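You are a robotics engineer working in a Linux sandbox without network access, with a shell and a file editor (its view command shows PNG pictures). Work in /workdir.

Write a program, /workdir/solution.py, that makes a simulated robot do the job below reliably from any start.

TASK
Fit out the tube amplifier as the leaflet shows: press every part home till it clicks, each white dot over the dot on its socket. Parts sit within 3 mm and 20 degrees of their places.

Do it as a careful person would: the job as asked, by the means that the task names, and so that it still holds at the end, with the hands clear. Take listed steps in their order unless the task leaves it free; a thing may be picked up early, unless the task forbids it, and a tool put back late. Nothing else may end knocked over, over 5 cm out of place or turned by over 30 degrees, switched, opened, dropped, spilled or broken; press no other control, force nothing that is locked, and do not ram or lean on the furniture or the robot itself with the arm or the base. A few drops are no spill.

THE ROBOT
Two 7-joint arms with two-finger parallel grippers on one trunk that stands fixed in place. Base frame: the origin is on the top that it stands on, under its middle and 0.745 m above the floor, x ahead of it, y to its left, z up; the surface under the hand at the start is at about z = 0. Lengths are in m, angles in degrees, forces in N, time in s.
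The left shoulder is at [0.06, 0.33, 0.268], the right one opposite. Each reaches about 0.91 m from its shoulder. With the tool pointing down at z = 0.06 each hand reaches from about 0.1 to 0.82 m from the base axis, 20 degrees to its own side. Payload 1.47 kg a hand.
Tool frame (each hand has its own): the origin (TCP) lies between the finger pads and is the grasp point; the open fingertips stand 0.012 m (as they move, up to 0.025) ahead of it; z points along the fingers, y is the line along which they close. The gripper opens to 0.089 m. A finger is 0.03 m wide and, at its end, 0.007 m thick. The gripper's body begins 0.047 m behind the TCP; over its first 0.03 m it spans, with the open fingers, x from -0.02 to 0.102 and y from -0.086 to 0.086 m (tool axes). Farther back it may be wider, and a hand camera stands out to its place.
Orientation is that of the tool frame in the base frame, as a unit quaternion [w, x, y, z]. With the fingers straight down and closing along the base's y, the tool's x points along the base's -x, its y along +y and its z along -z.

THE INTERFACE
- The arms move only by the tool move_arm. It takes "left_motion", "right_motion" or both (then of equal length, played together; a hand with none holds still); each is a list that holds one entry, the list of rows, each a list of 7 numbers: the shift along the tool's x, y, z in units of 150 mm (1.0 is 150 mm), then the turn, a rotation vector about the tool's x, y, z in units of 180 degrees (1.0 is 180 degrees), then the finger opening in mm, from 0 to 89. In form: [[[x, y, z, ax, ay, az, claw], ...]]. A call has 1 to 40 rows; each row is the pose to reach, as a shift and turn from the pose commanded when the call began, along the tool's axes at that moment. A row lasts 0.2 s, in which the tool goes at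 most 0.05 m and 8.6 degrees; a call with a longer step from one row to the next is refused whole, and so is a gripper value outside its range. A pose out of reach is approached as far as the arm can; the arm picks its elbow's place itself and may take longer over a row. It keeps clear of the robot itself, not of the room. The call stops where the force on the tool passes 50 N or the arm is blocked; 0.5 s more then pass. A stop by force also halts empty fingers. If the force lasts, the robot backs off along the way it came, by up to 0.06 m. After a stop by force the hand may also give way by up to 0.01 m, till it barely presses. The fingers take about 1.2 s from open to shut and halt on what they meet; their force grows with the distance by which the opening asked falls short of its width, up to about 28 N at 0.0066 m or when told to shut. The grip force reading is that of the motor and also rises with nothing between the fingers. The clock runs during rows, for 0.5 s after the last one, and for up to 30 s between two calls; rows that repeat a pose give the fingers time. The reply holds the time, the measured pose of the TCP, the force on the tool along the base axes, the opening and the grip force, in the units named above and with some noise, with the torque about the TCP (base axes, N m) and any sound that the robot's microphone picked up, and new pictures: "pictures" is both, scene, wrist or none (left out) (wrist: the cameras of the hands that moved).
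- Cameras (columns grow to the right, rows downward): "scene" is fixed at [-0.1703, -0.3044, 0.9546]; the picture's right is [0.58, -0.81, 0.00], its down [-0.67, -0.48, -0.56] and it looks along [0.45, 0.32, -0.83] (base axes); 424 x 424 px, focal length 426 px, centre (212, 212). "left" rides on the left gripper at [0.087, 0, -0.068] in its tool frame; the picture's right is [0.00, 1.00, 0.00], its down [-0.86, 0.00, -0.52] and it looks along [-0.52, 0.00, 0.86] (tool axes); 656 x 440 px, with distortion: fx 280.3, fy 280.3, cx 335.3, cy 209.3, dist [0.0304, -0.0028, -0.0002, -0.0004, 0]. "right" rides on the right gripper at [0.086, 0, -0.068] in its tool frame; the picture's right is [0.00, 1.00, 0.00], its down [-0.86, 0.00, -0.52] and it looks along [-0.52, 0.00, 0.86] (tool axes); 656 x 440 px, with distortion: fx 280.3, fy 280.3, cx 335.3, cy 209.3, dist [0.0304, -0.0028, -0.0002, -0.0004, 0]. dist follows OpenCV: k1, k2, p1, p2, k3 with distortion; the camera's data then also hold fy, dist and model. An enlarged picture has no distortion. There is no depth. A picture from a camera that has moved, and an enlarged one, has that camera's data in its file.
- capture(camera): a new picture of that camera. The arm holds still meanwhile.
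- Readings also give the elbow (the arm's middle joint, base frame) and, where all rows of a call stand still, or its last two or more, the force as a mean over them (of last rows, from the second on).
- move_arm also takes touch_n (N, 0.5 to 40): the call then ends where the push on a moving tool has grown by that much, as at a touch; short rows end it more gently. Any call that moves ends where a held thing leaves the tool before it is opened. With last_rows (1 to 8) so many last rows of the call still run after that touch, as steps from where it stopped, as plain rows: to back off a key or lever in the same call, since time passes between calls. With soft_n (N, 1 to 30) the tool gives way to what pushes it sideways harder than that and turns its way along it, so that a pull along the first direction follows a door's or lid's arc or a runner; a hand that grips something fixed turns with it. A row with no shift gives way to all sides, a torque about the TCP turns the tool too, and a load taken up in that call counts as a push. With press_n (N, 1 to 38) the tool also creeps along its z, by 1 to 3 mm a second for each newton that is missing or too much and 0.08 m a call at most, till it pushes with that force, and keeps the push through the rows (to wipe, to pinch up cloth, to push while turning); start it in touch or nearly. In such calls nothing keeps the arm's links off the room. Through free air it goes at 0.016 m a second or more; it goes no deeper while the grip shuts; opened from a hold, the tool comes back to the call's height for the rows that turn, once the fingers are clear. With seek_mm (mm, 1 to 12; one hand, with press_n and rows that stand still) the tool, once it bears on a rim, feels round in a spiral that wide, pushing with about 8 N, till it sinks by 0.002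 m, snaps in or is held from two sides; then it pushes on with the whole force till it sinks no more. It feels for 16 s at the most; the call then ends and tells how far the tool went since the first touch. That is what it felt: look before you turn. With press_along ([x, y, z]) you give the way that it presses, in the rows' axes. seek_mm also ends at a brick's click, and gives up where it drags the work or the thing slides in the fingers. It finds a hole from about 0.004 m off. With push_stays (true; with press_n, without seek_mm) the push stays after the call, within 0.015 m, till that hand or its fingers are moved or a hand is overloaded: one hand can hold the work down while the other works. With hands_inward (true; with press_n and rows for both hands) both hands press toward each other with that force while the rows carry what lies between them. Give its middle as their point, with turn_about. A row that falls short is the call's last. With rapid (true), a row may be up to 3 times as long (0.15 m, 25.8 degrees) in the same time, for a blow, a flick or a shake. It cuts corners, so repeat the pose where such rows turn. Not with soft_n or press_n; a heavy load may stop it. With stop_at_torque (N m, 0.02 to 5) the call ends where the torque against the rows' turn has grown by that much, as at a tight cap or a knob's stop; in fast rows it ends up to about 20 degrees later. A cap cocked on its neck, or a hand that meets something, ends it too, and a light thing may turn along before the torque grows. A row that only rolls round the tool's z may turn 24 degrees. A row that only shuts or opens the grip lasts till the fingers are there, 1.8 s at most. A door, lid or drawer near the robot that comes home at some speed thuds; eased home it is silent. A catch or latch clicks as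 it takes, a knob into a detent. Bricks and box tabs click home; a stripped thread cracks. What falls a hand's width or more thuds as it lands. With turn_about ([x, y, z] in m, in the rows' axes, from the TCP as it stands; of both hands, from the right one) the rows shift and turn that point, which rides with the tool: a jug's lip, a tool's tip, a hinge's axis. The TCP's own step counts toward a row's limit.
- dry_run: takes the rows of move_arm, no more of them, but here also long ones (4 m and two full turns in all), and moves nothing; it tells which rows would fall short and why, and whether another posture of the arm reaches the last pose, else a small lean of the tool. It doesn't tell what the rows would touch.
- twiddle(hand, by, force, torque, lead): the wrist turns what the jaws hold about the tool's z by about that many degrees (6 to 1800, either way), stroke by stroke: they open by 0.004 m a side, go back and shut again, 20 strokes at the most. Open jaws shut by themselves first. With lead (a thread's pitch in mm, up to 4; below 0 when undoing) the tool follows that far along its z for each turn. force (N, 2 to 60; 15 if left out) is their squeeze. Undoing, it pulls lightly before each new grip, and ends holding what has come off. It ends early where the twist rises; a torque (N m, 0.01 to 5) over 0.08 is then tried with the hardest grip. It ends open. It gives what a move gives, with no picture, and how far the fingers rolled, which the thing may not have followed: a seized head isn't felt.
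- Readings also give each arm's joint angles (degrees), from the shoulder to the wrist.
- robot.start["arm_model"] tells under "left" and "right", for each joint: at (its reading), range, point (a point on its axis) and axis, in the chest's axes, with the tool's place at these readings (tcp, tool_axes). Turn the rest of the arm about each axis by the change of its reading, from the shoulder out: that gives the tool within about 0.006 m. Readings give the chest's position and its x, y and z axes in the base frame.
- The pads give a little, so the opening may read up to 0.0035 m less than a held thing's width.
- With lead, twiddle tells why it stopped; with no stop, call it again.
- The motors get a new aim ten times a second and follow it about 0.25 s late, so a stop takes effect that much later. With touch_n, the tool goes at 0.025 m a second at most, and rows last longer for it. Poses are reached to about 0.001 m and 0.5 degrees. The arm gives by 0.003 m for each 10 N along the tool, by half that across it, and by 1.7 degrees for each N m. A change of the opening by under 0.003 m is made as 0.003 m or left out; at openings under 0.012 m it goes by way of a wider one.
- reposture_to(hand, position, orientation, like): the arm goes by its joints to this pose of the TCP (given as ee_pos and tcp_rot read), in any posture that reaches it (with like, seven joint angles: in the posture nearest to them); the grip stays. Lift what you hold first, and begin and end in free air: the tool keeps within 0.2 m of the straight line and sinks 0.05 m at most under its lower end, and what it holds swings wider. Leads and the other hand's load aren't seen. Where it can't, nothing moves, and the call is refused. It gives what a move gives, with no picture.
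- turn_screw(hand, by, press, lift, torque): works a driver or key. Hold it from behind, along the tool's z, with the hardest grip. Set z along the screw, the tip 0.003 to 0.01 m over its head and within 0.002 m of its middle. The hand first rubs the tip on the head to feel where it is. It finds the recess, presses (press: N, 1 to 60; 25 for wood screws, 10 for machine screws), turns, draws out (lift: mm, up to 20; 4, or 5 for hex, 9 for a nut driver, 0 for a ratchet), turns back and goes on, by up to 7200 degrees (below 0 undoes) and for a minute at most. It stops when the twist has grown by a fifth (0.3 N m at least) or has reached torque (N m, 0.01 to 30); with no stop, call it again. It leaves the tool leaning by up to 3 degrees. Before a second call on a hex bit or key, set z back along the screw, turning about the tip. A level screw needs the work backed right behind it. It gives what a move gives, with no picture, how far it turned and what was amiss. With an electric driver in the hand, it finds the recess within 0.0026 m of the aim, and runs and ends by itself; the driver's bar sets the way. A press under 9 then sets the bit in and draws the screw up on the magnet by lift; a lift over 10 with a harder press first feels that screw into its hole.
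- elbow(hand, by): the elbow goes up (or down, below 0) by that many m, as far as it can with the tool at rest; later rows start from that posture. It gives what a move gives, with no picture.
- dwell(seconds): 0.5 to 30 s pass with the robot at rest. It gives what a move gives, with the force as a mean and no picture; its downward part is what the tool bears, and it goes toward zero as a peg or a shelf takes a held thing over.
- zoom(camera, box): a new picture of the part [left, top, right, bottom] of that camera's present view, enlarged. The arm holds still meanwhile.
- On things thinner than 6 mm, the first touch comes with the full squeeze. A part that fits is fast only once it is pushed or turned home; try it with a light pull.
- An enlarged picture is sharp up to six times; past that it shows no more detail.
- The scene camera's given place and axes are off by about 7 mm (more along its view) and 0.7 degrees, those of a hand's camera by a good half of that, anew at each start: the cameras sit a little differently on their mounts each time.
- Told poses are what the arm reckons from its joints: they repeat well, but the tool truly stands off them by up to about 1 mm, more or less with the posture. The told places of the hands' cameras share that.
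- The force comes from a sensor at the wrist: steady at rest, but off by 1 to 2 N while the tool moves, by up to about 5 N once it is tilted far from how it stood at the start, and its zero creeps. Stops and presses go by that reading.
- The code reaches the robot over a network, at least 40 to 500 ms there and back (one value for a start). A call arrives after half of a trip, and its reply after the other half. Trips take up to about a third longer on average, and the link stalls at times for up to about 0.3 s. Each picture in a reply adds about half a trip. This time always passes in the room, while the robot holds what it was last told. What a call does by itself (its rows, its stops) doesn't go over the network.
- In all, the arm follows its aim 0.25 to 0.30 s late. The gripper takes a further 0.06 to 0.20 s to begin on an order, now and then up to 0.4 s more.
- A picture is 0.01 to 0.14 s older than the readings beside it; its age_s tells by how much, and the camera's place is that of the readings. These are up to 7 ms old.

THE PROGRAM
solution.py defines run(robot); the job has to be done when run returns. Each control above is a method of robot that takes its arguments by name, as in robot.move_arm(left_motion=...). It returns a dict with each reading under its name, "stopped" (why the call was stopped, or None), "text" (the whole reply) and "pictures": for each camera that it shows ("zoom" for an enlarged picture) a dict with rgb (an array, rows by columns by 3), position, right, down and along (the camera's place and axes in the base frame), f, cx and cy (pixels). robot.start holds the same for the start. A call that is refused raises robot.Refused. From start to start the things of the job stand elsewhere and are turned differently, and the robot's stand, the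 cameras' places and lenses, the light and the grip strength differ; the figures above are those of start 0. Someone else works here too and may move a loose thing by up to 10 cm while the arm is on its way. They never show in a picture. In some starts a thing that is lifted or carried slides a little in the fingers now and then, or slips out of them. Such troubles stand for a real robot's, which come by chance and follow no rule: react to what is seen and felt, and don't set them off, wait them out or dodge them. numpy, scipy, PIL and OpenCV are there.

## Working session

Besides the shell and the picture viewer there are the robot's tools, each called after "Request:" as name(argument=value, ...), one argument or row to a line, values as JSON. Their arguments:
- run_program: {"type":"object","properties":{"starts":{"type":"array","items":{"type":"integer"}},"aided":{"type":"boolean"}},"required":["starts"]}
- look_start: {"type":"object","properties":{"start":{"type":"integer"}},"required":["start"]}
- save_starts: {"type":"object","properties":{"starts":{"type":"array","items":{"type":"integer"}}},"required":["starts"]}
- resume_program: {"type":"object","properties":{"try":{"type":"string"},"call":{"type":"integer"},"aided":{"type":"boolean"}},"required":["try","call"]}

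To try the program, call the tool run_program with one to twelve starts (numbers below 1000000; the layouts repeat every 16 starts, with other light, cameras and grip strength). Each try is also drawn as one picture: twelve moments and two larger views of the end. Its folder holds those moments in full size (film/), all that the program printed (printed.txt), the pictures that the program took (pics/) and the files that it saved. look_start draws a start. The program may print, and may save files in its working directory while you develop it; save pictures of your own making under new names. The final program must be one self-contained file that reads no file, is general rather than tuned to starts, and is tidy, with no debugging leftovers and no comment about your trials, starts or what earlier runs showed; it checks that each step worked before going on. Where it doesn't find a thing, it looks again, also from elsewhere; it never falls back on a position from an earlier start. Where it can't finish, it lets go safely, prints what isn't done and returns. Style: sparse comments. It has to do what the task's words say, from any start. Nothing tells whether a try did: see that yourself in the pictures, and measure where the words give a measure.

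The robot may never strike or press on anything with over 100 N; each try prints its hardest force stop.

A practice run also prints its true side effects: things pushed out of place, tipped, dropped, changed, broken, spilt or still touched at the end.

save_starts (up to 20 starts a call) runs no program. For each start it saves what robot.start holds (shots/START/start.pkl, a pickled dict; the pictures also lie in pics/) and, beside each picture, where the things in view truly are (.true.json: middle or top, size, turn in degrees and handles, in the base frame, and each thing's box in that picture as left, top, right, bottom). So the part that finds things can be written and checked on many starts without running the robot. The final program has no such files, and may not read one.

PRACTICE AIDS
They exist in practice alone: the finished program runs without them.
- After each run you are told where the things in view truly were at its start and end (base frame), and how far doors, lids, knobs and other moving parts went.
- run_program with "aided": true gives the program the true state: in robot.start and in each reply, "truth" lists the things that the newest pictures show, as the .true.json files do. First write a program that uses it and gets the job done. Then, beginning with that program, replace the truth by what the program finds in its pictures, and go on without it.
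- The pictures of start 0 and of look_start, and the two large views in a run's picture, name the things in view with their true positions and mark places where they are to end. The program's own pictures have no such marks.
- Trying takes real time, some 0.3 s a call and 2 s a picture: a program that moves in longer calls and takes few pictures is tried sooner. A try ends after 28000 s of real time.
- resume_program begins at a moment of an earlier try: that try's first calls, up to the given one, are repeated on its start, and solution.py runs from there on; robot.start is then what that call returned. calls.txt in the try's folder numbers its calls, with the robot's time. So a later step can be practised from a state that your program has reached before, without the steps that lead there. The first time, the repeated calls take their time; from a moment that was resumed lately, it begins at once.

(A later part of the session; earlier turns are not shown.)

```bash
cd /workdir; wc src/*.py exp/*.py; cat src/a_base.py src/b_arm.py
```

```text
  112   317  2688 src/a_base.py
  229  1192 10638 src/b_arm.py
  162  1106  8572 src/c_shapes.py
  346  2110 17000 src/d_sight.py
  188  1166  9073 src/e_grips.py
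   85   432  3773 src/f_bench.py
  350  2025 18341 src/g_job.py
   33    73  1680 exp/collect.py
   45   139  2734 exp/collect2.py
   25    92  1503 exp/common.py
   51   198  3276 exp/harness.py
   54   192  3834 exp/m1.py
   45   110  2278 exp/t1.py
   13    46   604 exp/t2.py
   10    25   548 exp/t3.py
    7    12   304 exp/t4.py
   12    45   857 exp/t5.py
 1767  9280 87703 total
"""Fit out the tube amplifier: find the parts, stand them up between the two hands, press them home."""
import base64
import copy
import functools
import itertools
import lzma
import re
from dataclasses import dataclass, field, replace

import cv2
import numpy as np
from scipy.linalg import block_diag
from scipy.spatial import ConvexHull
from scipy.spatial.transform import Rotation

X, Y, Z = np.eye(3)
DOWN = np.diag([-1.0, 1.0, -1.0])
OPEN = 0.089


class Setback(Exception):
    """A step did not work out; the caller looks again and retries."""


class Moved(Setback):
    """Things are no longer where they were seen; the whole table has to be looked over."""


def unit(v):
    v = np.asarray(v, float)
    return v / max(np.linalg.norm(v), 1e-12)


def cross(a, b):
    return np.array([a[1] * b[2] - a[2] * b[1], a[2] * b[0] - a[0] * b[2], a[0] * b[1] - a[1] * b[0]])


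def rodrigues(w):
    return cv2.Rodrigues(np.asarray(w, float))[0]


def rotvec(R):
    return Rotation.from_matrix(R).as_rotvec()


def turn(axis, degrees):
    return rodrigues(unit(axis) * np.radians(degrees))


def wrap(degrees):
    return (degrees + 180.0) % 360.0 - 180.0


def heading(v):
    return float(np.degrees(np.arctan2(v[1], v[0])))


def level(degrees):
    return np.array([np.cos(np.radians(degrees)), np.sin(np.radians(degrees)), 0.0])


def angle(a, b):
    return float(np.degrees(np.arccos(np.clip(unit(a) @ unit(b), -1, 1))))


def swing(a, b):
    """Rotation vector of the shortest turn from direction a to direction b."""
    return unit(cross(a, b)) * np.radians(angle(a, b))


def frame(z, x):
    z = unit(z)
    x = unit(x - (x @ z) * z)
    return np.column_stack([x, cross(z, x), z])


def pointing_down(camera_side):
    return frame(-Z, level(camera_side))


@dataclass
class Pose:
    p: np.ndarray = field(default_factory=lambda: np.zeros(3))
    R: np.ndarray = field(default_factory=lambda: np.eye(3))

    def __matmul__(self, other):
        return Pose(self.p + self.R @ other.p, self.R @ other.R)

    def inverse(self):
        return Pose(-self.R.T @ self.p, self.R.T)

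    def apply(self, points):
        return np.asarray(points) @ self.R.T + self.p

    def local(self, points):
        return (np.asarray(points) - self.p) @ self.R

    def shifted(self, by):
        return Pose(self.p + by, self.R)

    def advanced(self, by):
        return self.shifted(by * self.axis)

    def rolled(self, degrees):
        return Pose(self.p, self.R @ turn(Z, degrees))

    def gap(self, other):
        return np.linalg.norm(self.p - other.p), np.degrees(np.linalg.norm(rotvec(self.R.T @ other.R)))

    @property
    def axis(self):
        return self.R[:, 2]


# ---------------------------------------------------------------- arms

class Chain:
    """Kinematics of one arm, used to foresee whether a path stays in reach."""

    def __init__(self, model, chest):
        self.chest = chest
        self.at = np.radians(model["at"])
        self.low, self.high = np.radians(model["range"]).T
        self.points = np.array(model["point"])
        self.axes = np.array([unit(a) for a in model["axis"]])
        self.tool = Pose(np.array(model["tcp"]), np.array(model["tool_axes"]).T)

    def forward(self, q):
        R, p = self.chest.R, self.chest.p
        points, axes = np.empty((7, 3)), np.empty((7, 3))
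        for i in range(7):
            points[i], axes[i] = R @ self.points[i] + p, R @ self.axes[i]
            R = R @ rodrigues(self.axes[i] * (q[i] - self.at[i]))
            p = points[i] - R @ self.points[i]
        return Pose(p, R) @ self.tool, points, axes

    def step_to(self, q, goal, rounds=3):
        for _ in range(rounds):
            tool, points, axes = self.forward(q)
            error = np.r_[goal.p - tool.p, 0.25 * cv2.Rodrigues(goal.R @ tool.R.T)[0].ravel()]
            if np.abs(error).max() < 0.001:
                break
            J = np.vstack([np.cross(axes, tool.p - points).T, 0.25 * axes.T])
            move = J.T @ np.linalg.solve(J @ J.T + 1e-4 * np.eye(6), error)
            J = J * ((q + move > self.low) & (q + move < self.high))
            move = J.T @ np.linalg.solve(J @ J.T + 1e-4 * np.eye(6), error)
            q = np.clip(q + move * min(1.0, 0.5 / max(np.abs(move).max(), 1e-9)), self.low, self.high)
        else:
            tool = self.forward(q)[0]
            error = np.r_[goal.p - tool.p, 0.25 * cv2.Rodrigues(goal.R @ tool.R.T)[0].ravel()]
        return q, np.abs(error).max()

    def strain(self, q):
        """Grows as a joint nears its end or the elbow straightens."""
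        room = np.degrees(np.minimum(q - self.low, self.high - q))
        room[3] = min(room[3] * 2, np.degrees(q[3]) - 25)
        return float(np.sum(np.clip(1 - room / 20, 0, None) ** 2))

    def follow(self, q, poses):
        """Joint angles at the end of a path and the worst strain on it; infinite if out of reach."""
        worst = 0.0
        for pose in poses:
            q, error = self.step_to(q, pose, 5)
            if error > 0.003:
                return q, np.inf
            worst = max(worst, self.strain(q))
        return q, 0.5 * worst + self.strain(q)


def between(a, b, laps=0, stride=0.04, twist=7.5):
    """Poses from a to b: the lean and the yaw change evenly, with extra whole laps of yaw."""
    leans = [swing(-Z, pose.axis) for pose in (a, b)]
    yaws = [heading((rodrigues(-lean) @ pose.R)[:, 0]) for lean, pose in zip(leans, (a, b))]
    sweep = wrap(yaws[1] - yaws[0]) + 360 * laps
    turning = abs(sweep) + np.degrees(np.linalg.norm(leans[1] - leans[0]))
    count = int(np.ceil(max(np.linalg.norm(b.p - a.p) / stride, turning / twist, 1)))
    return [Pose(a.p + t * (b.p - a.p),
                 rodrigues(leans[0] + t * (leans[1] - leans[0])) @ pointing_down(yaws[0] + t * sweep))
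            for t in np.arange(1, count + 1) / count]


class View:
    """An undistorted picture with its camera."""

    def __init__(self, picture, hand=None, tool=None, opening=OPEN):
        self.hand, self.tool, self.opening = hand, tool, opening
        self.rgb = np.ascontiguousarray(picture["rgb"][:, :, :3])
        self.f = float(picture["f"])
        self.centre = np.array([picture["cx"], picture["cy"]], float) - 0.5
        if "dist" in picture:
            K = np.array([[self.f, 0, self.centre[0]], [0, picture.get("fy", self.f), self.centre[1]], [0, 0, 1]])
            plain = K.copy()
            plain[1, 1] = self.f
            maps = cv2.initUndistortRectifyMap(K, np.asarray(picture["dist"], float), None, plain,
                                               self.rgb.shape[1::-1], cv2.CV_32FC1)
            self.rgb = cv2.remap(self.rgb, *maps, cv2.INTER_CUBIC, borderMode=cv2.BORDER_REPLICATE)
        self.told = Pose(np.array(picture["position"], float),
                         frame(np.array(picture["along"]), np.array(picture["right"])))
        self.pose = self.told
        self.size = np.array(self.rgb.shape[1::-1])

    def project(self, points):
        c = self.pose.local(points)
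        return self.centre + self.f * c[..., :2] / np.maximum(c[..., 2:], 1e-3)

    def rays(self, pixels):
        d = (np.asarray(pixels, float) - self.centre) / self.f
        return np.concatenate([d, np.ones(d.shape[:-1] + (1,))], -1) @ self.pose.R.T

    def within(self, frame_):
        """The same picture with its camera given in another frame."""
        view = copy.copy(self)
        view.pose = frame_.inverse() @ self.pose
        return view

    def inside(self, pixels, margin=0):
        return np.all((pixels >= margin) & (pixels <= self.size - 1 - margin), -1)


class Hand:
    """One arm with its gripper and camera."""

    def __init__(self, robot, name):
        start = robot.start
        self.robot, self.name = robot, name
        self.side = 1 if name == "left" else -1
        chest = Pose(np.array(start["chest position"]), np.array(start["chest axes"]).T)
        self.chain = Chain(start["arm_model"][name], chest)
        self.shoulder = chest.apply(self.chain.points[0])
        self.asked = OPEN
        self.read(start)
        self.aim = self.tool
        self.mount = self.tool.inverse() @ View(start["pictures"][name]).told
        self.trim = Pose()
        self.held = self.grip = self.sight = None

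    def read(self, reply):
        w, x, y, z = reply[self.name + "_tcp_rot"]
        self.tool = Pose(np.array(reply[self.name + "_ee_pos"], float), Rotation.from_quat([x, y, z, w]).as_matrix())
        self.q = np.radians(reply[self.name + "_joint angles"])
        self.force = np.array(reply[self.name + "_contact_force"], float)
        self.width = float(reply[self.name + "_grip_width"])
        self.reply = reply

    def rows(self, poses, opening):
        steps = [self.aim.inverse() @ pose for pose in poses]
        return [[*map(float, s.p / 0.15), *map(float, rotvec(s.R) / np.pi), 1000 * float(opening)] for s in steps]

    def play(self, poses, opening=None, **options):
        """Run one call; the aim is taken from the readings whenever the tool did not get there."""
        opening = self.asked if opening is None else float(np.clip(opening, 0, OPEN))
        reply = self.robot.move_arm(**{self.name + "_motion": [self.rows(poses, opening)]}, **options)
        self.asked = opening
        self.read(reply)
        off, turned = self.tool.gap(poses[-1])
        steered = any(key in options for key in ("press_n", "soft_n"))
        self.aim = poses[-1] if off < 0.002 and turned < 1 and not (reply["stopped"] or steered) else self.tool
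        return reply

    def run(self, poses, opening=None, picture=False, **options):
        """Follow a path of any length, in as many calls as it needs."""
        poses = list(poses)
        while True:
            count = 1
            while count < min(len(poses), 38) and self.aim.gap(poses[count])[1] < 165:
                count += 1
            part, poses = poses[:count], poses[count:]
            lead = between(self.aim, part[0], stride=0.047, twist=8.3)[:-1]
            rows = (lead + part + ([] if poses else part[-1:]))[:40]
            extra = {"pictures": "wrist"} if picture and not poses else {}
            reply = self.play(rows, opening, **options, **extra)
            if reply["stopped"] or not poses:
                return reply

    def route(self, goals, start=None, q=None, coarse=False):
        """The path through the goals that winds the wrist least badly: (poses, last joints, strain)."""
        start, q = (self.aim, self.q) if start is None else (start, q)
        poses, total = [], 0.0
        for goal in goals:
            best = None
            for laps in (0, 1, -1):
                rough = between(start, goal, laps, 0.08, 20)
                if len(rough) > 24:
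                    continue
                end, strain = self.chain.follow(q, rough)
                strain += 0.002 * len(rough)
                if best is None or strain < best[0]:
                    best = strain, laps, end
                if strain < 0.1:
                    break
            total += best[0]
            if not np.isfinite(total):
                return [], q, np.inf
            if not coarse:
                poses += between(start, goal, best[1])
            start, q = goal, best[2]
        return poses, q, total

    def follow(self, poses, opening=None, picture=False):
        reply = self.run(poses, opening, picture)
        off, turned = self.tool.gap(poses[-1])
        if reply["stopped"] or off > 0.006 or turned > 2.5:
            raise Setback(f"the {self.name} hand stopped short: {reply['stopped']}")
        return self.view(reply["pictures"][self.name]) if picture else None

    def go(self, goal):
        self.follow(between(self.aim, goal, stride=0.02))

    def feel(self, goal, force, stride=0.002):
        """Move straight to the goal or till the push grows by force; tells whether something was met."""
        return bool(self.run(between(self.aim, goal, stride=stride), touch_n=force)["stopped"])

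    def jaws(self, opening):
        self.play([self.aim], opening)

    def spin(self, degrees):
        calls = 1 + int(abs(degrees) / 160)
        for _ in range(calls):
            poses = [self.aim.rolled(a) for a in np.linspace(0, degrees / calls, 2 + int(abs(degrees) / calls / 21))[1:]]
            self.play(poses + poses[-1:])

    def passes(self, poses):
        """The robot's own word on a path, which takes its body into account."""
        poses = poses[::-1][::1 + len(poses) // 39][::-1]
        return "fall short" not in self.robot.dry_run(**{self.name + "_motion": [self.rows(poses, self.asked)]})["text"]

    def heard(self, pattern):
        return bool(re.search(f"heard:.*({pattern})", self.reply["text"]))

    def view(self, picture):
        view = View(picture, self.name, self.tool, self.width)
        view.pose = view.told @ self.trim
        return study(view)

    def camera_at(self, eye, target, side):
        """Tool pose that puts the camera at eye, on the given side of the tool, with target clear of the fingers."""
        sight = frame(target - eye, cross(Z, -level(side)))
        return Pose(np.asarray(eye, float), sight.copy() @ turn(X, -12)) @ self.mount.inverse()

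    def capture(self):
        return self.view(self.robot.capture(camera=self.name)["pictures"][self.name])
```

```bash
cd /workdir; cat src/c_shapes.py src/d_sight.py
```

```text
# ---------------------------------------------------------------- shapes

ROOM, BOARD, RACK, DECK, COIL, SHEET, SOCKET, FINGER = range(8)


def lathe(profile, sides=32):
    around = np.linspace(0, 2 * np.pi, sides, endpoint=False)
    return np.array([[r * np.cos(a), r * np.sin(a), s] for s, r in profile for a in around])


class Turned:
    """A round body made of convex pieces, each a list of (height over the foot, radius) in mm."""

    def __init__(self, label, *pieces, at=(0, 0)):
        self.label, self.at = label, np.array([*at, 0.0])
        pieces = [np.array(piece, float) / 1000 for piece in pieces]
        self.meshes = [lathe(piece) + self.at for piece in pieces]
        self.profile = np.vstack(pieces)
        self.length, self.radius = self.profile.max(0)
        self.corners = self.at + list(itertools.product(*[(-self.radius, self.radius)] * 2, self.profile[[0, -1], 0]))

    def radius_at(self, s):
        return np.interp(s, *self.profile.T)

    def distance(self, points):
        s, r = points[..., 2], np.hypot(points[..., 0] - self.at[0], points[..., 1] - self.at[1])
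        radial, axial = r - self.radius_at(s), np.maximum(self.profile[0, 0] - s, s - self.length)
        return np.hypot(np.maximum(radial, 0), np.maximum(axial, 0)) + np.minimum(np.maximum(radial, axial), 0)


class Box:
    def __init__(self, label, middle, half, R=np.eye(3)):
        self.label, self.pose, self.half = label, Pose(np.array(middle, float), R), np.array(half, float)
        self.corners = self.pose.apply(np.array(list(itertools.product((-1, 1), repeat=3))) * self.half)
        self.meshes = [self.corners]

    def distance(self, points):
        d = np.abs(self.pose.local(points)) - self.half
        return np.linalg.norm(np.maximum(d, 0), axis=-1) + np.minimum(d.max(-1), 0)


class Hull:
    def __init__(self, corners):
        self.label, self.corners = ROOM, np.array(corners, float)
        self.planes = np.unique(ConvexHull(self.corners).equations.round(6), axis=0)

    def distance(self, points):
        return (points @ self.planes[:, :3].T + self.planes[:, 3]).max(-1)


class Kind(Turned):
    """A sort of part. Gripped from above, the fingertips come down to `reach`; from the side, to one of `waists`.
    On its way in, its foot can first meet something at the height `rim`, and it ends at `home`."""

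    def __init__(self, label, name, *pieces, reach, rim=0.054, home=0.046, waists=(), dot=None):
        super().__init__(label, *pieces)
        self.name, self.reach, self.rim, self.home, self.waists, self.dot = name, reach, rim, home, waists, dot


RECTIFIER = Kind(8, "rectifier tube", [(0, 9.3), (10, 9.3)], [(10, 15.5), (28, 15.5)],
                 [(28, 14), (60, 19), (65, 19.4), (70, 19), (89, 12.3)], [(89, 12.3), (100, 10.5), (106, 3.5)],
                 reach=0.057, waists=(0.024, 0.016, 0.034), dot=0.020)
POWER = Kind(9, "power tube", [(0, 9.3), (10, 9.3)], [(10, 15.5), (30, 15.5)],
             [(30, 14.2), (83, 14.2), (89, 11.7), (93, 7.2), (95, 2)],
             reach=0.060, waists=(0.024, 0.016, 0.032, 0.048), dot=0.020)
CAPACITOR = Kind(10, "capacitor", [(0, 9.3), (10, 9.3)], [(10, 15.5), (22, 16), (69.5, 16), (71, 14.5)],
                 reach=0.050, waists=(0.028, 0.020, 0.012, 0.036), dot=0.016)
SMALL = Kind(11, "small tube", [(0, 6.7), (8.5, 6.7)], [(8.5, 9.3), (10, 10.4), (45.5, 10.4), (53, 5.5), (57, 1)],
             reach=0.031, waists=(0.012, 0.007, 0.017))
SHIELD = Kind(12, "shield", [(0, 14), (62, 14), (64, 12)], reach=0.040, rim=0.104, home=0.043,
              waists=(0.020, 0.012, 0.004, 0.028))
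KNOB = Kind(13, "knob", [(0, 12.3), (14, 12.3), (17, 10.5)], reach=0.003, rim=0.058)
JEWEL = Kind(14, "pilot jewel", [(0, 9.5), (10, 9.5), (15, 7.3), (18, 4)], reach=0.003)
KINDS = [RECTIFIER, POWER, CAPACITOR, SMALL, SHIELD, KNOB, JEWEL]

OCTAL = [(x, 0.008) for x in (0, 0.056, -0.056, 0.108, -0.108)] + [(0.110, -0.044), (-0.110, -0.044)]
NOVAL = [(x, -0.040) for x in (0, 0.055, -0.055)]
SHAFTS = [(x, -0.082) for x in (0, 0.055, -0.055)]
LAMP = [(0.110, -0.085)]

CHASSIS = ([Box(DECK, [0, 0, 0.021], [0.135, 0.105, 0.021])]
           + [Turned(SOCKET, [(42, 17), (54, 17)], at=at) for at in OCTAL]
           + [Turned(SOCKET, [(42, 11.3), (54, 11.3)], at=at) for at in NOVAL]
           + [Turned(SOCKET, [(42, 6.4), (45, 6.4)], [(45, 3), (58, 3)], at=at) for at in SHAFTS]
           + [Turned(SOCKET, [(42, 9), (45, 9)], [(45, 5), (54, 5)], at=at) for at in LAMP]
           + [Box(COIL, [x, 0.072, 0.042 + high - 0.004 * bell], [wide - 0.007 * bell, 0.017 + 0.01 * bell, high - 0.004 * bell])
              for x, wide, high in ((-0.091, 0.031, 0.029), (0, 0.038, 0.038), (0.091, 0.031, 0.029)) for bell in (0, 1)])
PLANK = Box(BOARD, [0, 0, 0.005], [0.135, 0.14, 0.005])
TUBE_BOARD = [PLANK, Box(RACK, [0, 0.085, 0.016], [0.124, 0.023, 0.006]), Box(RACK, [0, 0, 0.016], [0.11, 0.023, 0.006])]
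SMALL_BOARD = [PLANK, Box(RACK, [0, 0.085, 0.016], [0.105, 0.018, 0.006])]
PEDESTAL = [Turned(ROOM, [(0, 64), (25, 64), (30, 52), (330, 60)])]
LEAN = turn(X, -28)
LEAFLET = [Box(SHEET, np.array([0, -0.0965, 0]) + LEAN @ [0, 0.001, 0.15], [0.21, 0.001, 0.15], LEAN)]
LEAFLET.append(Hull([*LEAFLET[0].corners, [-0.21, 0.0965, 0], [0.21, 0.0965, 0]]))
LEAFLET_FOOT = [Box(SHEET, [0, -0.0765, 0], [0.215, 0.02, 0.002])]


def fingertip(opening):
    """How far the fingertips stand ahead of the TCP; they swing on links."""
    return np.sqrt(0.055 ** 2 - (opening / 2 - 0.009) ** 2) - 0.030


def gripper(opening):
    """Eight-cornered pieces in the tool frame: three for each finger, then body, wrist, plug and camera."""
    def link(half, *corners):
        return np.array([[x, y, z] for x in (-half, half) for y, z in corners])

    def block(*faces):
        return np.array([[x, y, z] for z, back, front, half in faces for x in (back, front) for y in (-half, half)])

    h, t = opening / 2, fingertip(opening)
    finger = [link(0.015, (h, t), (h + 0.007, t), (h, t - 0.036), (h + 0.011, t - 0.036)),
              link(0.014, (h + 0.001, t - 0.036), (h + 0.012, t - 0.036), (h + 0.004, t - 0.052), (h + 0.034, t - 0.056)),
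              link(0.012, (h + 0.004, t - 0.052), (h + 0.038, t - 0.056), (0.014, -0.076), (h / 2 + 0.046, -0.098))]
    return finger + [piece * [1, -1, 1] for piece in finger] + [
        block((-0.047, -0.022, 0.022, 0.036), (-0.1, -0.037, 0.037, 0.052)),
        block((-0.1, -0.037, 0.037, 0.052), (-0.27, -0.048, 0.048, 0.048)),
        block((-0.08, -0.056, -0.03, 0.014), (-0.12, -0.056, -0.03, 0.014)),
        block((-0.056, 0.06, 0.102, 0.023), (-0.105, 0.06, 0.102, 0.023))]


def along(foot, axis):
    axis = unit(axis)
    return Pose(np.asarray(foot, float), frame(axis, X if abs(axis[0]) < 0.8 else Y))


def outline(meshes, pose, view, spacing=3.0):
    """Points on the silhouette of a union of convex meshes, in its own frame, with outward picture normals."""
    hulls = []
    for mesh in meshes:
        pixels = view.project(pose.apply(mesh))
        order = cv2.convexHull(pixels.astype(np.float32), clockwise=False, returnPoints=False).ravel()
        hulls.append((mesh[order], pixels[order]))
    points, normals = [], []
    for i, (corners, pixels) in enumerate(hulls):
        edges = np.roll(pixels, -1, 0) - pixels
        lengths = np.linalg.norm(edges, axis=1) + 1e-9
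        ends = np.cumsum(lengths)
        marks = np.arange(spacing / 2, ends[-1], max(spacing, ends[-1] / 150))
        k = np.searchsorted(ends, marks)
        t = 1 - (ends[k] - marks) / lengths[k]
        at = pixels[k] + t[:, None] * edges[k]
        free = view.inside(at, 2)
        for j, (_, other) in enumerate(hulls):
            if j != i:
                side = np.roll(other, -1, 0) - other
                side = side / (np.linalg.norm(side, axis=1, keepdims=True) + 1e-9)
                d = at[:, None] - other
                free &= (d[..., 0] * side[:, 1] - d[..., 1] * side[:, 0]).max(1) > 1.0
        points.append((corners[k] + t[:, None] * (np.roll(corners, -1, 0) - corners)[k])[free])
        normals.append((edges[k, ::-1] * [1, -1] / lengths[k, None])[free])
    return np.vstack(points), np.vstack(normals)


def sample(image, pixels):
    flat = pixels.reshape(-1, 2).astype(np.float32)
    pad = -len(flat) % 256
    grid = np.vstack([flat, np.zeros((pad + 256, 2), np.float32)]).reshape(-1, 256, 2)
    values = cv2.remap(image, grid, None, cv2.INTER_LINEAR, borderMode=cv2.BORDER_REPLICATE)
    return values.reshape((-1,) + image.shape[2:])[:len(flat)].reshape(pixels.shape[:-1] + image.shape[2:])


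# ---------------------------------------------------------------- sight

class Net:
    """A small U-Net. For every second pixel it gives the odds of each label, the way to the middle of the part
    that shows there, and how far up that part it is (-1 at the foot, 1 at the top)."""

    def __init__(self):
        data, self.layers = lzma.decompress(base64.b85decode("".join(WEIGHTS.split()))), []
        while data:
            taps, fed, made = data[:3]
            numbers = np.frombuffer(data, np.float32, 1 + made, 3)
            weights = np.frombuffer(data, np.int8, taps * fed * made, 3 + numbers.nbytes)
            self.layers.append((weights.reshape(taps, fed, made).astype(np.float32) * numbers[0], numbers[1:]))
            data = data[3 + numbers.nbytes + weights.nbytes:]

    @staticmethod
    def convolve(x, layer):
        (weights, bias), (high, wide, deep) = layer, x.shape
        if len(weights) == 1:
            return (x.reshape(-1, deep) @ weights[0] + bias).reshape(high, wide, -1)
        flat = np.pad(x, ((1, 2), (1, 1), (0, 0))).reshape(-1, deep)
        y = np.tile(bias, (high * (wide + 2), 1))
        for first in range(0, len(y), 512):
            block = y[first:first + 512]
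            for tap, w in enumerate(weights):
                at = first + tap // 3 * (wide + 2) + tap % 3
                block += flat[at:at + len(block)] @ w
        return y.reshape(high, wide + 2, -1)[:, :wide]

    def __call__(self, rgb):
        high, wide = rgb.shape[:2]
        x = np.pad(np.sqrt(rgb.astype(np.float32)) / 4 - np.float32(2.6),
                   ((0, -high % 32), (0, -wide % 32), (0, 0)), "reflect")
        layers, skips = iter(self.layers), []
        for depth in (1, 1, 2, 1, 1):
            h, w = x.shape[0] // 2, x.shape[1] // 2
            x = x.reshape(h, 2, w, 2, -1).transpose(0, 2, 1, 3, 4).reshape(h, w, -1)
            x = np.maximum(self.convolve(x, next(layers)), 0)
            for _ in range(depth):
                x = np.maximum(x + self.convolve(x, next(layers)), 0)
            skips.append(x)
        for skip in skips[-2::-1]:
            x = np.maximum(skip + self.convolve(x, next(layers)).repeat(2, 0).repeat(2, 1), 0)
            x = np.maximum(x + self.convolve(x, next(layers)), 0)
        out = self.convolve(x, next(layers))[:high // 2, :wide // 2]
        odds = np.exp(np.maximum(out[..., :-3] - out[..., :-3].max(-1, keepdims=True), -30))
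        return odds / odds.sum(-1, keepdims=True), 16 * out[..., -3:-1], np.clip(out[..., -1], -1, 1)


@dataclass(eq=False)
class Spot:
    """A part as it shows in one picture."""
    view: View
    odds: np.ndarray
    middle: np.ndarray
    worth: float


@functools.lru_cache(None)
def network():
    return Net()


def study(view):
    """Label the picture and gather the pixels that point to the same middle into spots."""
    odds, ways, heights = network()(view.rgb)
    view.odds, view.spots = np.round(255 * np.dstack([odds, heights / 2 + 0.5])).astype(np.uint8), []
    rows, columns = np.nonzero(odds[..., FINGER + 1:].sum(-1) > 0.6)
    pixels = 2 * np.c_[columns, rows] + 0.5
    middles = np.clip(pixels + ways[rows, columns], 0, view.size - 1)
    cells, votes = tuple((middles[:, ::-1] // 2).astype(int).T), np.zeros(odds.shape[:2], np.float32)
    np.add.at(votes, cells, 1)
    groups = cv2.connectedComponents(np.uint8(cv2.GaussianBlur(votes, (0, 0), 1.5) > 0.9))[1][cells]
    for group in np.unique(groups[groups > 0]):
        mine = groups == group
        worth = min(1.0, mine.sum() / 50) * (1 if view.inside(pixels[mine], 3).all() else 0.4)
        view.spots.append(Spot(view, odds[rows[mine], columns[mine], FINGER + 1:].mean(0), middles[mine].mean(0), worth))
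    return view


def odds_at(view, pixels):
    return sample(view.odds, (pixels - 0.5) / 2) / np.float32(255)


@dataclass(eq=False)
class Thing:
    """Shapes at a pose. Fixtures only slide and turn on the table; a part may lie any way."""
    shapes: list
    pose: Pose
    matched: int = 0
    seen: int = 0

    @property
    def kind(self):
        return self.shapes[0] if isinstance(self.shapes[0], Kind) else None

    @property
    def middle(self):
        return self.pose.apply(Z * self.kind.length / 2) if self.kind else self.pose.p

    @property
    def ends(self):
        return self.pose.apply([[0, 0, 0], [0, 0, self.kind.length]])

    @property
    def support(self):
        return self.matched / (self.seen + 1)

    @property
    def tilt(self):
        return angle(self.pose.axis, Z)

    def distance(self, points):
        return np.min([shape.distance(self.pose.local(points)) for shape in self.shapes], 0)

    def freedom(self):
        """The shifts and turns about its middle that a fit may make, each scaled by how far it may be off."""
        if not self.kind:
            return np.eye(6)[:, [0, 1, 5]] * [0.005, 0.005, 0.03]
        return block_diag(0.005 * np.eye(3), 0.25 * self.pose.R[:, :2])

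    def nudge(self, twist):
        R, middle = rodrigues(twist[3:]), self.middle
        self.pose = Pose(middle + twist[:3] + R @ (self.pose.p - middle), R @ self.pose.R)


def meeting(origins, directions):
    """The point nearest to all the given rays."""
    across = np.array([np.eye(3) - np.outer(unit(d), unit(d)) for d in directions])
    return np.linalg.solve(across.sum(0) + 1e-9 * np.eye(3), np.einsum("nij,nj->i", across, origins))


def find_parts(views):
    """Parts that show in at least two of the pictures."""
    spots = [spot for view in views for spot in view.spots]
    if not spots:
        return []
    eyes = np.array([spot.view.pose.p for spot in spots])
    rays = np.array([unit(spot.view.rays(spot.middle)) for spot in spots])
    odds = np.array([spot.odds for spot in spots])
    owner = np.array([views.index(spot.view) for spot in spots])
    worth = np.array([spot.worth for spot in spots])
    alike, guesses = odds @ odds.T > 0.15, []
    for i, j in zip(*np.nonzero(np.triu(alike) & (owner[:, None] != owner) & (rays @ rays.T < 0.99))):
        point = meeting(eyes[[i, j]], rays[[i, j]])
        miss = np.linalg.norm(np.cross(point - eyes, rays), axis=1)
        if max(miss[i], miss[j]) < 0.01 and -0.005 < point[2] < 0.125:
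            guesses.append(worth * (alike[i] & alike[j]) * np.clip(1 - (miss / 0.016) ** 2, 0, None))
    parts, guesses = [], np.array(guesses).reshape(-1, len(spots))
    while len(guesses) and guesses.sum(1).max() > 0.8:
        votes = guesses[guesses.sum(1).argmax()].copy()
        guesses[:, votes > 0] = 0
        group = [max(np.nonzero(owner == k)[0], key=votes.__getitem__) for k in set(owner[votes > 0])]
        if len(group) > 1:
            parts.append(part_from([spots[i] for i in group], votes[group]))
    return parts


def likeness(kind, middles, axes, views):
    """How well a part at each of these places would explain the pictures; 1 for a perfect side view."""
    heights = np.linspace(0.05, 0.95, 10) * kind.length
    radii, total = kind.radius_at(heights), 0.0
    for view in views:
        toward = view.pose.p - middles
        facing = np.sum(toward * axes, 1, keepdims=True) / np.linalg.norm(toward, axis=-1, keepdims=True)
        aside = np.cross(axes, toward + 1e-6)
        aside /= np.linalg.norm(aside, axis=1, keepdims=True)
        front = np.cross(aside, axes)
        flank = [(s, r * (np.sqrt(1 - k * k) * front + k * aside)) for s, r in zip(heights, radii) for k in (-0.7, 0, 0.7)]
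        end = np.where(facing > 0, kind.length, 0), np.where(facing > 0, radii[-1], radii[0])
        face = [(end[0], 0.6 * end[1] * way) for way in (front, -front, aside, -aside)]
        up = np.array([s / kind.length + 0 * facing for s, _ in flank + face])
        pixels = view.project(middles + (up - 0.5) * kind.length * axes + np.array([out for _, out in flank + face]))
        area = np.array([np.sqrt(np.abs(1 - facing[:, 0] ** 2)) / 30] * 30
                        + [np.abs(facing[:, 0]) * kind.radius * 0.4 / kind.length] * 4)
        odds = odds_at(view, pixels)
        match = odds[..., FINGER + 1:-1].sum(-1) * 0.3 + odds[..., kind.label] * 0.7
        score = match * (1 - np.abs(odds[..., -1] - up[..., 0])) - odds[..., :DECK].sum(-1)
        total = total + np.sum(score * area * view.inside(pixels), 0)
    return total / len(views)


def part_from(spots, weights):
    """The kind and lie of part that best explains the spots."""
    views = [spots[i].view for i in np.argsort(-weights)[:5]]
    middle = meeting([spot.view.pose.p for spot in spots], [spot.view.rays(spot.middle) for spot in spots])
    kind = KINDS[int(np.argmax(weights @ [spot.odds for spot in spots]))]
    rise = np.linspace(-1, 1, 500)
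    axes = np.array([np.sqrt(1 - z * z) * level(137.508 * i) + z * Z for i, z in enumerate(rise)])
    axis = axes[likeness(kind, middle + 0 * axes, axes, views).argmax()]
    middles = middle + np.outer(np.linspace(-0.3, 0.3, 13) * kind.length, axis)
    middle = middles[likeness(kind, middles, axis + 0 * middles, views).argmax()]
    return Thing([kind], along(middle - axis * kind.length / 2, axis))


def sense(part, views):
    """How much better the part explains the pictures than it would the other way round."""
    this, other = likeness(part.kind, np.array([part.middle] * 2), np.outer([1, -1], part.pose.axis), views)
    return (this - other) * len(views)


def edges(thing, view, reach):
    """Outline points, their picture normals, how far off the labels change there, and how many points find no edge."""
    found, missed = [], 0
    steps = np.arange(-reach, reach + 0.5)
    for shape in thing.shapes:
        corners = view.pose.local(thing.pose.apply(shape.corners))
        if shape.label in (ROOM, COIL) or corners[:, 2].min() < 0.02:
            continue
        pixels = view.centre + view.f * corners[:, :2] / corners[:, 2:]
        if np.any(pixels.max(0) < 0) or np.any(pixels.min(0) > view.size):
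            continue
        points, normals = outline(shape.meshes, thing.pose, view)
        points = thing.pose.apply(points)
        odds = odds_at(view, view.project(points)[:, None] + steps[:, None] * normals[:, None])
        own, ground = odds[..., shape.label], odds[..., :min(shape.label, FINGER)].sum(-1)
        lead, plain = own - ground, own + ground > 0.6
        crossing = (lead[:, :-1] > 0) & (lead[:, 1:] <= 0) & plain[:, :-1] & plain[:, 1:]
        offs = np.where(crossing, steps[:-1] + lead[:, :-1] / np.maximum(-np.diff(lead), 1e-6), np.inf)
        off = offs[np.arange(len(offs)), np.abs(offs).argmin(1)]
        missed += np.sum(plain.all(1) & (np.abs(off) > 2.5))
        found.append(np.c_[points, normals, off][np.isfinite(off)])
    found = np.vstack(found + [np.zeros((0, 6))])
    return found[:, :3], found[:, 3:5], found[:, 5], missed


def fit(things, views, reaches=(8, 5, 3, 3), slack=None):
    """Move the things till their outlines lie on the labels' edges.

    With slack (shift, turn) each hand's camera may also move on its mount; those moves are returned."""
    hands = sorted({view.hand for view in views}) if slack else []
    trims, loose = {hand: Pose() for hand in hands}, np.repeat(slack or (0, 0), 3)
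    starts = np.cumsum([0] + [thing.freedom().shape[1] for thing in things] + [6] * len(hands))
    moved = np.zeros(starts[-1])
    for reach in reaches:
        H, g = np.eye(len(moved)), -moved
        for k, thing in enumerate(things):
            thing.matched = thing.seen = 0
            for view in views:
                points, normals, off, missed = edges(thing, view, reach)
                thing.matched += np.sum(np.abs(off) <= 2.5)
                thing.seen += np.sum(np.abs(off) <= 2.5) + missed
                c = view.pose.local(points)
                slope = view.f / c[:, 2:] * np.c_[normals, -np.sum(normals * c[:, :2], 1) / c[:, 2]]
                pull = slope @ view.pose.R.T
                J = np.c_[pull, np.cross(points - thing.middle, pull)] @ thing.freedom()
                at = np.arange(starts[k], starts[k + 1])
                if slack:
                    J = np.c_[J, -np.c_[slope, np.cross(c, slope)] * loose]
                    at = np.r_[at, starts[len(things) + hands.index(view.hand)] + np.arange(6)]
                weight = (0.5 if thing.kind else 0.2) / (1 + (off / (0.4 * reach)) ** 2)
                H[np.ix_(at, at)] += J.T @ (weight[:, None] * J)
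                g[at] += J.T @ (weight * off)
        step = np.linalg.solve(H, g)
        moved += step
        steps = np.split(step, starts[1:-1])
        for thing, mine in zip(things, steps):
            thing.nudge(thing.freedom() @ mine)
        for hand, mine in zip(hands, steps[len(things):]):
            change = Pose(mine[:3] * loose[:3], rodrigues(mine[3:] * loose[3:]))
            trims[hand] = trims[hand] @ change
            for view in views:
                view.pose = view.pose @ change if view.hand == hand else view.pose
    return trims


def locate(shapes, views, yaws, taken=()):
    """The pose at which a plan of the shapes best matches the labels, laid out on the table."""
    cell = 0.005
    grid = np.stack(np.meshgrid(np.arange(0, 0.8, cell), np.arange(-0.75, 0.85, cell), [0.0]), -1)[:, :, 0]
    free = np.ones(grid.shape[:2], bool)
    for thing in taken:
        free &= thing.shapes[0].distance(thing.pose.local(grid + Z * 0.005)) > 0
    labels = sorted({shape.label for shape in shapes} - {ROOM})
    maps = []
    for label in labels:
        height = np.median([shape.corners[:, 2].max() for shape in shapes if shape.label == label])
        total, count = np.zeros((2,) + grid.shape[:2], np.float32)
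        for view in views:
            pixels = view.project(grid + Z * height)
            seen = view.inside(pixels) & free
            odds = odds_at(view, pixels[seen])
            total[seen] += odds[:, label]
            count[seen] += 1 - odds[:, FINGER:].sum(1)
        maps.append(total / (count + 0.3))
    best = -np.inf, None
    for yaw in yaws:
        R, plan = turn(Z, yaw), np.zeros((97, 97), np.uint8)
        for shape in shapes:
            hull = cv2.convexHull((((np.vstack(shape.meshes) @ R.T)[:, :2] / cell + 48) * 16).astype(np.int32))
            cv2.fillConvexPoly(plan, hull, shape.label, shift=4)
        around = cv2.dilate(plan, np.ones((9, 9), np.uint8)) > 0
        score = sum(cv2.filter2D(odds, -1, np.float32((plan == label) - 0.5 * (around & (plan != label))),
                                 borderType=cv2.BORDER_CONSTANT) for label, odds in zip(labels, maps))
        _, most, _, (column, row) = cv2.minMaxLoc(score)
        if most > best[0]:
            best = most, Pose(grid[row, column], R)
    return best[1]


def best_of(things, views):
    fit(things, views, (14, 8, 5))
    return max(things, key=lambda thing: thing.matched * thing.support ** 2)


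def find_fixtures(views):
    """The chassis, the two boards and the leaflet."""
    found = [Thing(CHASSIS, locate(CHASSIS, views, range(0, 360, 5)))]
    for _ in range(2):
        plank = locate([PLANK], views, range(0, 90, 5), found)
        found.append(best_of([Thing(board, plank.rolled(90 * quarter))
                              for board in (TUBE_BOARD, SMALL_BOARD) for quarter in range(4)], views))
    foot = locate(LEAFLET_FOOT, views, range(-130, -49, 4))
    found.append(best_of([Thing(LEAFLET, foot @ Pose(X * shift)) for shift in np.arange(-0.2, 0.21, 0.025)], views))
    return found


def find_dot(part, views):
    """The turn about the part's axis at which its white dot lies, and how clearly it shows.

    Glare keeps its place in the picture while the part rolls, so the dot has to show in every picture that faces it."""
    kind, bearings = part.kind, np.arange(0, 360, 3)
    outward = np.array([level(bearing) for bearing in bearings])
    heights = kind.dot + np.arange(-0.008, 0.0081, 0.001)
    surface = part.pose.apply(np.array([kind.radius_at(kind.dot) * outward + Z * s for s in heights]))
    marks = []
    for view in views:
        toward = view.pose.p - surface[8]
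        facing = np.sum(outward @ part.pose.R.T * toward, 1) / np.linalg.norm(toward, axis=1)
        white = sample(view.rgb, view.project(surface)).min(-1).astype(np.float32)
        white = cv2.blur(np.hstack([white] * 3), (7, 3))[:, len(bearings):-len(bearings)]
        around = np.maximum(np.roll(white, 8, 1), np.roll(white, -8, 1))
        marks.append(np.where(facing > 0.35, (white - around)[5:12].max(0), np.nan))
    score = np.nan_to_num(np.fmin.reduce(marks))
    weights = np.clip(score - 0.5 * score.max(), 0, None) * (np.abs(wrap(bearings - bearings[score.argmax()])) < 20)
    rival = score[np.abs(wrap(bearings - bearings[score.argmax()])) > 25].max()
    return heading(weights @ outward), score.max() - max(rival, 0)


def settle(part, views):
    """Turn the part end for end if that suits the pictures better, and fit it finely."""
    if sense(part, views) < 0:
        part.pose = along(part.ends[1], -part.pose.axis)
    fit([part], views, (5, 3, 3))
```

```bash
cd /workdir; cat src/e_grips.py src/f_bench.py
```

```text
# ---------------------------------------------------------------- grips

CROWN, WAIST, SHIFT = "crown", "waist", "shift"


@functools.lru_cache(None)
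def skin(millimetres):
    """Points all over the gripper at that opening, closest on the fingertips."""
    points = []
    for piece in gripper(min(millimetres / 1000, OPEN)):
        corners, spacing = piece.reshape(2, 2, 2, 3), 0.005 if piece[:, 2].max() > 0 else 0.011
        counts = [2 + int(np.linalg.norm(np.diff(corners, axis=k), axis=-1).max() / spacing) for k in range(3)]
        grid = np.einsum("ia,jb,kc,abcd->ijkd", *[np.linspace([1, 0], [0, 1], n) for n in counts], corners)
        outer = np.ones(counts, bool)
        outer[1:-1, 1:-1, 1:-1] = False
        points.append(grid[outer])
    return np.vstack(points)


def body(opening, held=None):
    """Points on the gripper and on what it holds, in the tool frame."""
    points = skin(round(1000 * opening))
    if held is None:
        return points
    heights = np.linspace(0, held.kind.length, 12)
    return np.vstack([points, held.pose.apply(lathe(zip(heights, held.kind.radius_at(heights)), 12))])


def gripper_at(tool, opening):
    return Thing([Hull(piece) for piece in gripper(opening)], tool)


class Clutter:
    """Things to keep clear of, with the table under them."""

    def __init__(self, things, table=0.0):
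        self.table = table
        self.shapes = [(thing.pose, shape) for thing in things for shape in thing.shapes]
        corners = [pose.apply(shape.corners) for pose, shape in self.shapes]
        self.low, self.high = (np.reshape([end(c, 0) for c in corners], (-1, 3)) for end in (np.min, np.max))

    def distances(self, points, enough):
        least = np.minimum(points[:, 2] - self.table, enough)
        low, high = self.low - enough, self.high + enough
        for i in np.nonzero(np.all((low < points.max(0)) & (high > points.min(0)), 1))[0]:
            near = np.nonzero(np.all((points > low[i]) & (points < high[i]), 1))[0]
            pose, shape = self.shapes[i]
            least[near] = np.minimum(least[near], shape.distance(pose.local(points[near])))
        return least

    def clearance(self, points, poses, enough=0.01):
        least = enough
        for pose in poses:
            least = min(least, self.distances(pose.apply(points), enough).min())
            if least < 0:
                break
        return least


def tightness(clearance, wanted=0.004):
    return np.inf if clearance < 0.0008 else 4 * max(0.0, 1 - clearance / wanted) ** 2


def cheapest(options, surcharge, limit=np.inf):
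    """Of (cost, option) pairs, the one that is cheapest with its surcharge, which is only reckoned where it matters."""
    best, choice = limit, None
    for cost, option in sorted(options, key=lambda pair: pair[0]):
        if cost >= best:
            break
        total = cost + surcharge(option)
        if total < best:
            best, choice = total, option
    return best, choice


@dataclass
class Grip:
    """A tool pose in the part's frame. CROWN serves to press it home, WAIST to hand it over, SHIFT to lay it elsewhere."""
    cost: float
    use: str
    tool: Pose
    width: float
    opening: float

    def approach(self, part):
        tool = part @ self.tool
        return [tool.advanced(-back) for back in (0.003, 0.01, 0.02, 0.035, 0.06)]


def with_openings(cost, use, tool, width):
    return [Grip(cost + extra, use, tool, width, width + play)
            for play, extra in ((0.016, 0), (0.01, 0.3), (0.006, 1.2)) if width + play <= OPEN]


def crown_grips(kind, yaws):
    for (short, cost), yaw in itertools.product(((0, 0), (0.003, 0.7)), yaws):
        tip = kind.reach + short
        width = 2 * kind.radius_at(np.linspace(tip, tip + 0.036, 19)).max()
        yield from with_openings(cost, CROWN, Pose(Z * (tip + fingertip(width)), pointing_down(yaw)), width)


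def side_grips(kind, use, waists, pitches, rolls):
    """Grips across the part, from its +x side. Pitches lean the hand toward its top, rolls round it; all carry costs."""
    heights = np.arange(0.0005, kind.length, 0.001)
    radii = kind.radius_at(heights)
    bites = {0.009: 0, 0.006: 0.05, 0.004: 0.25, 0.0028: 0.7, 0.001: 0.9, -0.001: 1.1}
    for waist, pitch, bite in itertools.product(waists, pitches, bites):
        cos, sin = level(pitch)[:2]
        across, deep = cos * (heights - waist), bite + sin * (heights - waist)
        padded = (np.abs(across) < 0.015) & (deep > 0.002)
        width = 2 * radii[padded].max(initial=0)
        hold = np.sum(np.minimum(deep / 0.005, 1)[padded & (radii > width / 2 - 0.0015)])
        if hold < 3:
            continue
        cost = waists[waist] + pitches[pitch] + bites[bite] + 6 / hold + 2 * (width < 1.5 * kind.radius)
        for roll, flip in itertools.product(rolls, (1, -1)):
            R = frame(-cos * level(roll) - sin * Z, flip * (sin * level(roll) - cos * Z))
            tool = Pose(Z * waist, R).advanced(bite - fingertip(width))
            yield from with_openings(cost + rolls[roll] + 0.6 * (use == WAIST and flip < 0), use, tool, width)


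def end_grips(kind):
    """Grips from end to end, for a part with no room at its sides."""
    for roll, aside, bite, flip in itertools.product((0, 15, -15, 30, -30), (0, 0.005, -0.005, 0.009, -0.009),
                                                     (0.008, 0.005), (1, -1)):
        R = frame(-level(roll), flip * level(roll + 90))
        tool = Pose(Z * kind.length / 2 + aside * R[:, 0], R).advanced(bite - fingertip(kind.length))
        yield from with_openings(3 + 0.02 * abs(roll) + 60 * abs(aside) + 0.004 / bite, SHIFT, tool, kind.length)


@functools.lru_cache(None)
def grips_for(kind, upright):
    """All ways to take up a part whose +x side faces up, with the corners of the fingertips and each approach."""
    def leans(cost, *angles):
        return {sign * lean: cost * lean for lean in angles for sign in (1, -1)}

    grips = list(crown_grips(kind, range(0, 360, 15))) if upright else []
    if not kind.waists:
        pitches = {pitch: 3 + max(0, 30 - pitch) / 10 for pitch in (-60, -30, 0, 12, 22, 30, 40, 60, 75, 90)}
        rolls = leans(0.001, 0, 12, 25, 45, 68, 90, 112, 135, 158, 180)
        grips += side_grips(kind, SHIFT, dict.fromkeys((0.004, 0.008, 0.012), 0), pitches, rolls)
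    elif not upright:
        waists = {waist: 0.2 * rank for rank, waist in enumerate(kind.waists)}
        grips += side_grips(kind, WAIST, waists, leans(0.015, 0, 12, 25), leans(0.02, 0, 7, 15, 25, 38))
        waists = {waist: 3 + 15 * abs(waist - kind.length / 2) for waist in np.linspace(-0.006, kind.length + 0.002, 8)}
        grips += side_grips(kind, SHIFT, waists, leans(0.015, 0, 20, 40), leans(0.02, 0, 10, 22))
        grips += end_grips(kind)
    corners = np.array(list(itertools.product(np.linspace(-0.015, 0.015, 4), (-0.007, -1e-6, 1e-6, 0.007))))
    tips = np.array([g.tool.apply(np.c_[corners + np.sign(corners) * [0, g.opening / 2], [fingertip(g.width)] * 16])
                     for g in grips])
    return grips, tips, np.array([grip.tool.axis for grip in grips])


def crown_beside(kind, giver, width):
    """Grips on the crown that stay clear of a hand on the waist; giver is that hand's pose in the part's frame."""
    other = Clutter([gripper_at(giver, width), gripper_at(giver, width + 0.016)], table=-1)
    for quarter in range(4):
        options = [(grip.cost, grip) for grip in crown_grips(kind, [heading(giver.axis) + 90 * quarter])]
        cost, grip = cheapest(options, lambda g: tightness(other.clearance(body(g.opening), g.approach(Pose())), 0.007))
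        if grip:
            yield cost + 0.5 * (quarter % 2 == 0), grip


def best_grip(part, others, reach=lambda poses: 0.0):
    """The grip with the best hold that has room, can be handed on and is in reach. Turns the part's x upward."""
    part.pose = part.pose.rolled(heading(part.pose.R[2]))
    grips, tips, ways = grips_for(part.kind, part.tilt < 15)
    clutter, handovers = Clutter(others), {}
    ways = ways @ part.pose.R.T
    steep = np.nonzero(ways[:, 2] < -0.68)[0]
    tips, ways = part.pose.apply(tips[steep]), ways[steep]
    under, beside = (clutter.distances((tips - back * ways[:, None]).reshape(-1, 3), 0.005).reshape(-1, 16).min(1)
                     for back in (0, 0.003))
    options = [(grips[i].cost + tightness(room) / 2 + 0.7 * (1 + way[2]) + 0.2 * (gap < 0.002), grips[i])
               for i, gap, room, way in zip(steep, under, beside, ways) if gap > 0.0002]

    def surcharge(grip):
        cost = tightness(clutter.clearance(body(grip.opening), grip.approach(part.pose), 0.005)) / 2
        if cost < np.inf and grip.use == WAIST:
            key = tuple(np.round([grip.tool.p[2], *grip.tool.R[2]], 3))
            if key not in handovers:
                handovers[key] = min([c for c, _ in crown_beside(part.kind, grip.tool, grip.width)] + [np.inf])
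            cost += handovers[key]
        return cost + reach(grip.approach(part.pose)) if cost < np.inf else cost

    return cheapest(options, surcharge, 12)


# ---------------------------------------------------------------- the bench

@dataclass(eq=False)
class Seat:
    kind: Kind
    at: tuple
    done: bool = False


class Bench:
    """What is known of the table and the things on it."""

    def __init__(self, hands):
        self.pedestals = [Thing(PEDESTAL, Pose(hand.shoulder * [1, 1, 0])) for hand in hands]
        self.fixtures, self.loose = [], []
        order = ((RECTIFIER, OCTAL[:1]), (POWER, OCTAL[1:5]), (CAPACITOR, OCTAL[5:]), (SMALL, NOVAL), (SHIELD, NOVAL),
                 (KNOB, SHAFTS), (JEWEL, LAMP))
        self.seats = [Seat(kind, at) for kind, places in order for at in places]

    @property
    def chassis(self):
        return self.fixtures[0]

    def home(self, seat):
        """The pose of a part that is pressed home; its x, the side of the dot, faces the front."""
        return self.chassis.pose @ Pose(np.array([*seat.at, seat.kind.home]), frame(Z, -Y))

    def fitted(self):
        return [Thing([seat.kind], self.home(seat)) for seat in self.seats if seat.done]

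    def things(self):
        return self.pedestals + self.fixtures + self.fitted() + self.loose

    def lacking(self):
        return sum(max(0, sum(seat.kind is kind and not seat.done for seat in self.seats)
                       - sum(part.kind is kind for part in self.loose)) for kind in KINDS)

    def parts_in(self, views):
        """The loose parts that the pictures bear out."""
        fitted, parts = self.fitted(), []
        found = [part for part in find_parts(views)
                 if not any(other.distance(part.middle) < 0.004 for other in fitted)]
        fit(found, views, (10, 8, 5))
        for part in found:
            settle(part, views)
        for part in sorted(found, key=lambda part: -part.matched * part.support):
            if (part.support > 0.5 and part.matched > 25 and self.borne(part)
                    and all(other.distance(part.middle) > 0.003 for other in parts + fitted)):
                parts.append(part)
        return parts

    def borne(self, part):
        """Whether the part rests on something, not in the air or under the table."""
        rim = part.pose.apply(np.vstack(part.kind.meshes))
        return -0.008 < Clutter(self.pedestals + self.fixtures + self.fitted()).distances(rim, 0.04).min() < 0.03

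    def update(self, views, spot):
        """Take in close pictures of a spot: parts that came, went or moved."""
        fresh = self.parts_in(views)
        for old in list(self.loose):
            twin = next((part for part in fresh if old.distance(part.middle) < 0.003), None)
            near = np.linalg.norm((old.middle - spot)[:2])
            if twin and near > 0.15 and twin.kind is old.kind:
                fresh.remove(twin)
            elif twin or near < 0.01 or likeness(old.kind, old.middle[None], old.pose.axis[None], views)[0] < -0.3:
                self.loose.remove(old)
        self.loose += fresh

    def floors(self):
        """A test for footprints: the height of the table or board under one that is level and bare, else None."""
        clutter = Clutter(self.things(), table=-1)
        corners = np.vstack([thing.pose.apply(thing.shapes[0].corners) for thing in self.fixtures])
        surely_table = ConvexHull(corners[corners[:, 2] < 0.02, :2]).equations

        def floor(points):
            for height in (2 * PLANK.half[2], 0.0):
                above, below = (clutter.distances(points * [1, 1, 0] + Z * (height + d), 0.01) for d in (0.009, -0.002))
                borne = below.max() < 0 if height else np.max(points[:, :2] @ surely_table[:, :2].T + surely_table[:, 2]) < 0
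                if borne and above.min() > 0.008:
                    return height
            return None

        return floor
```

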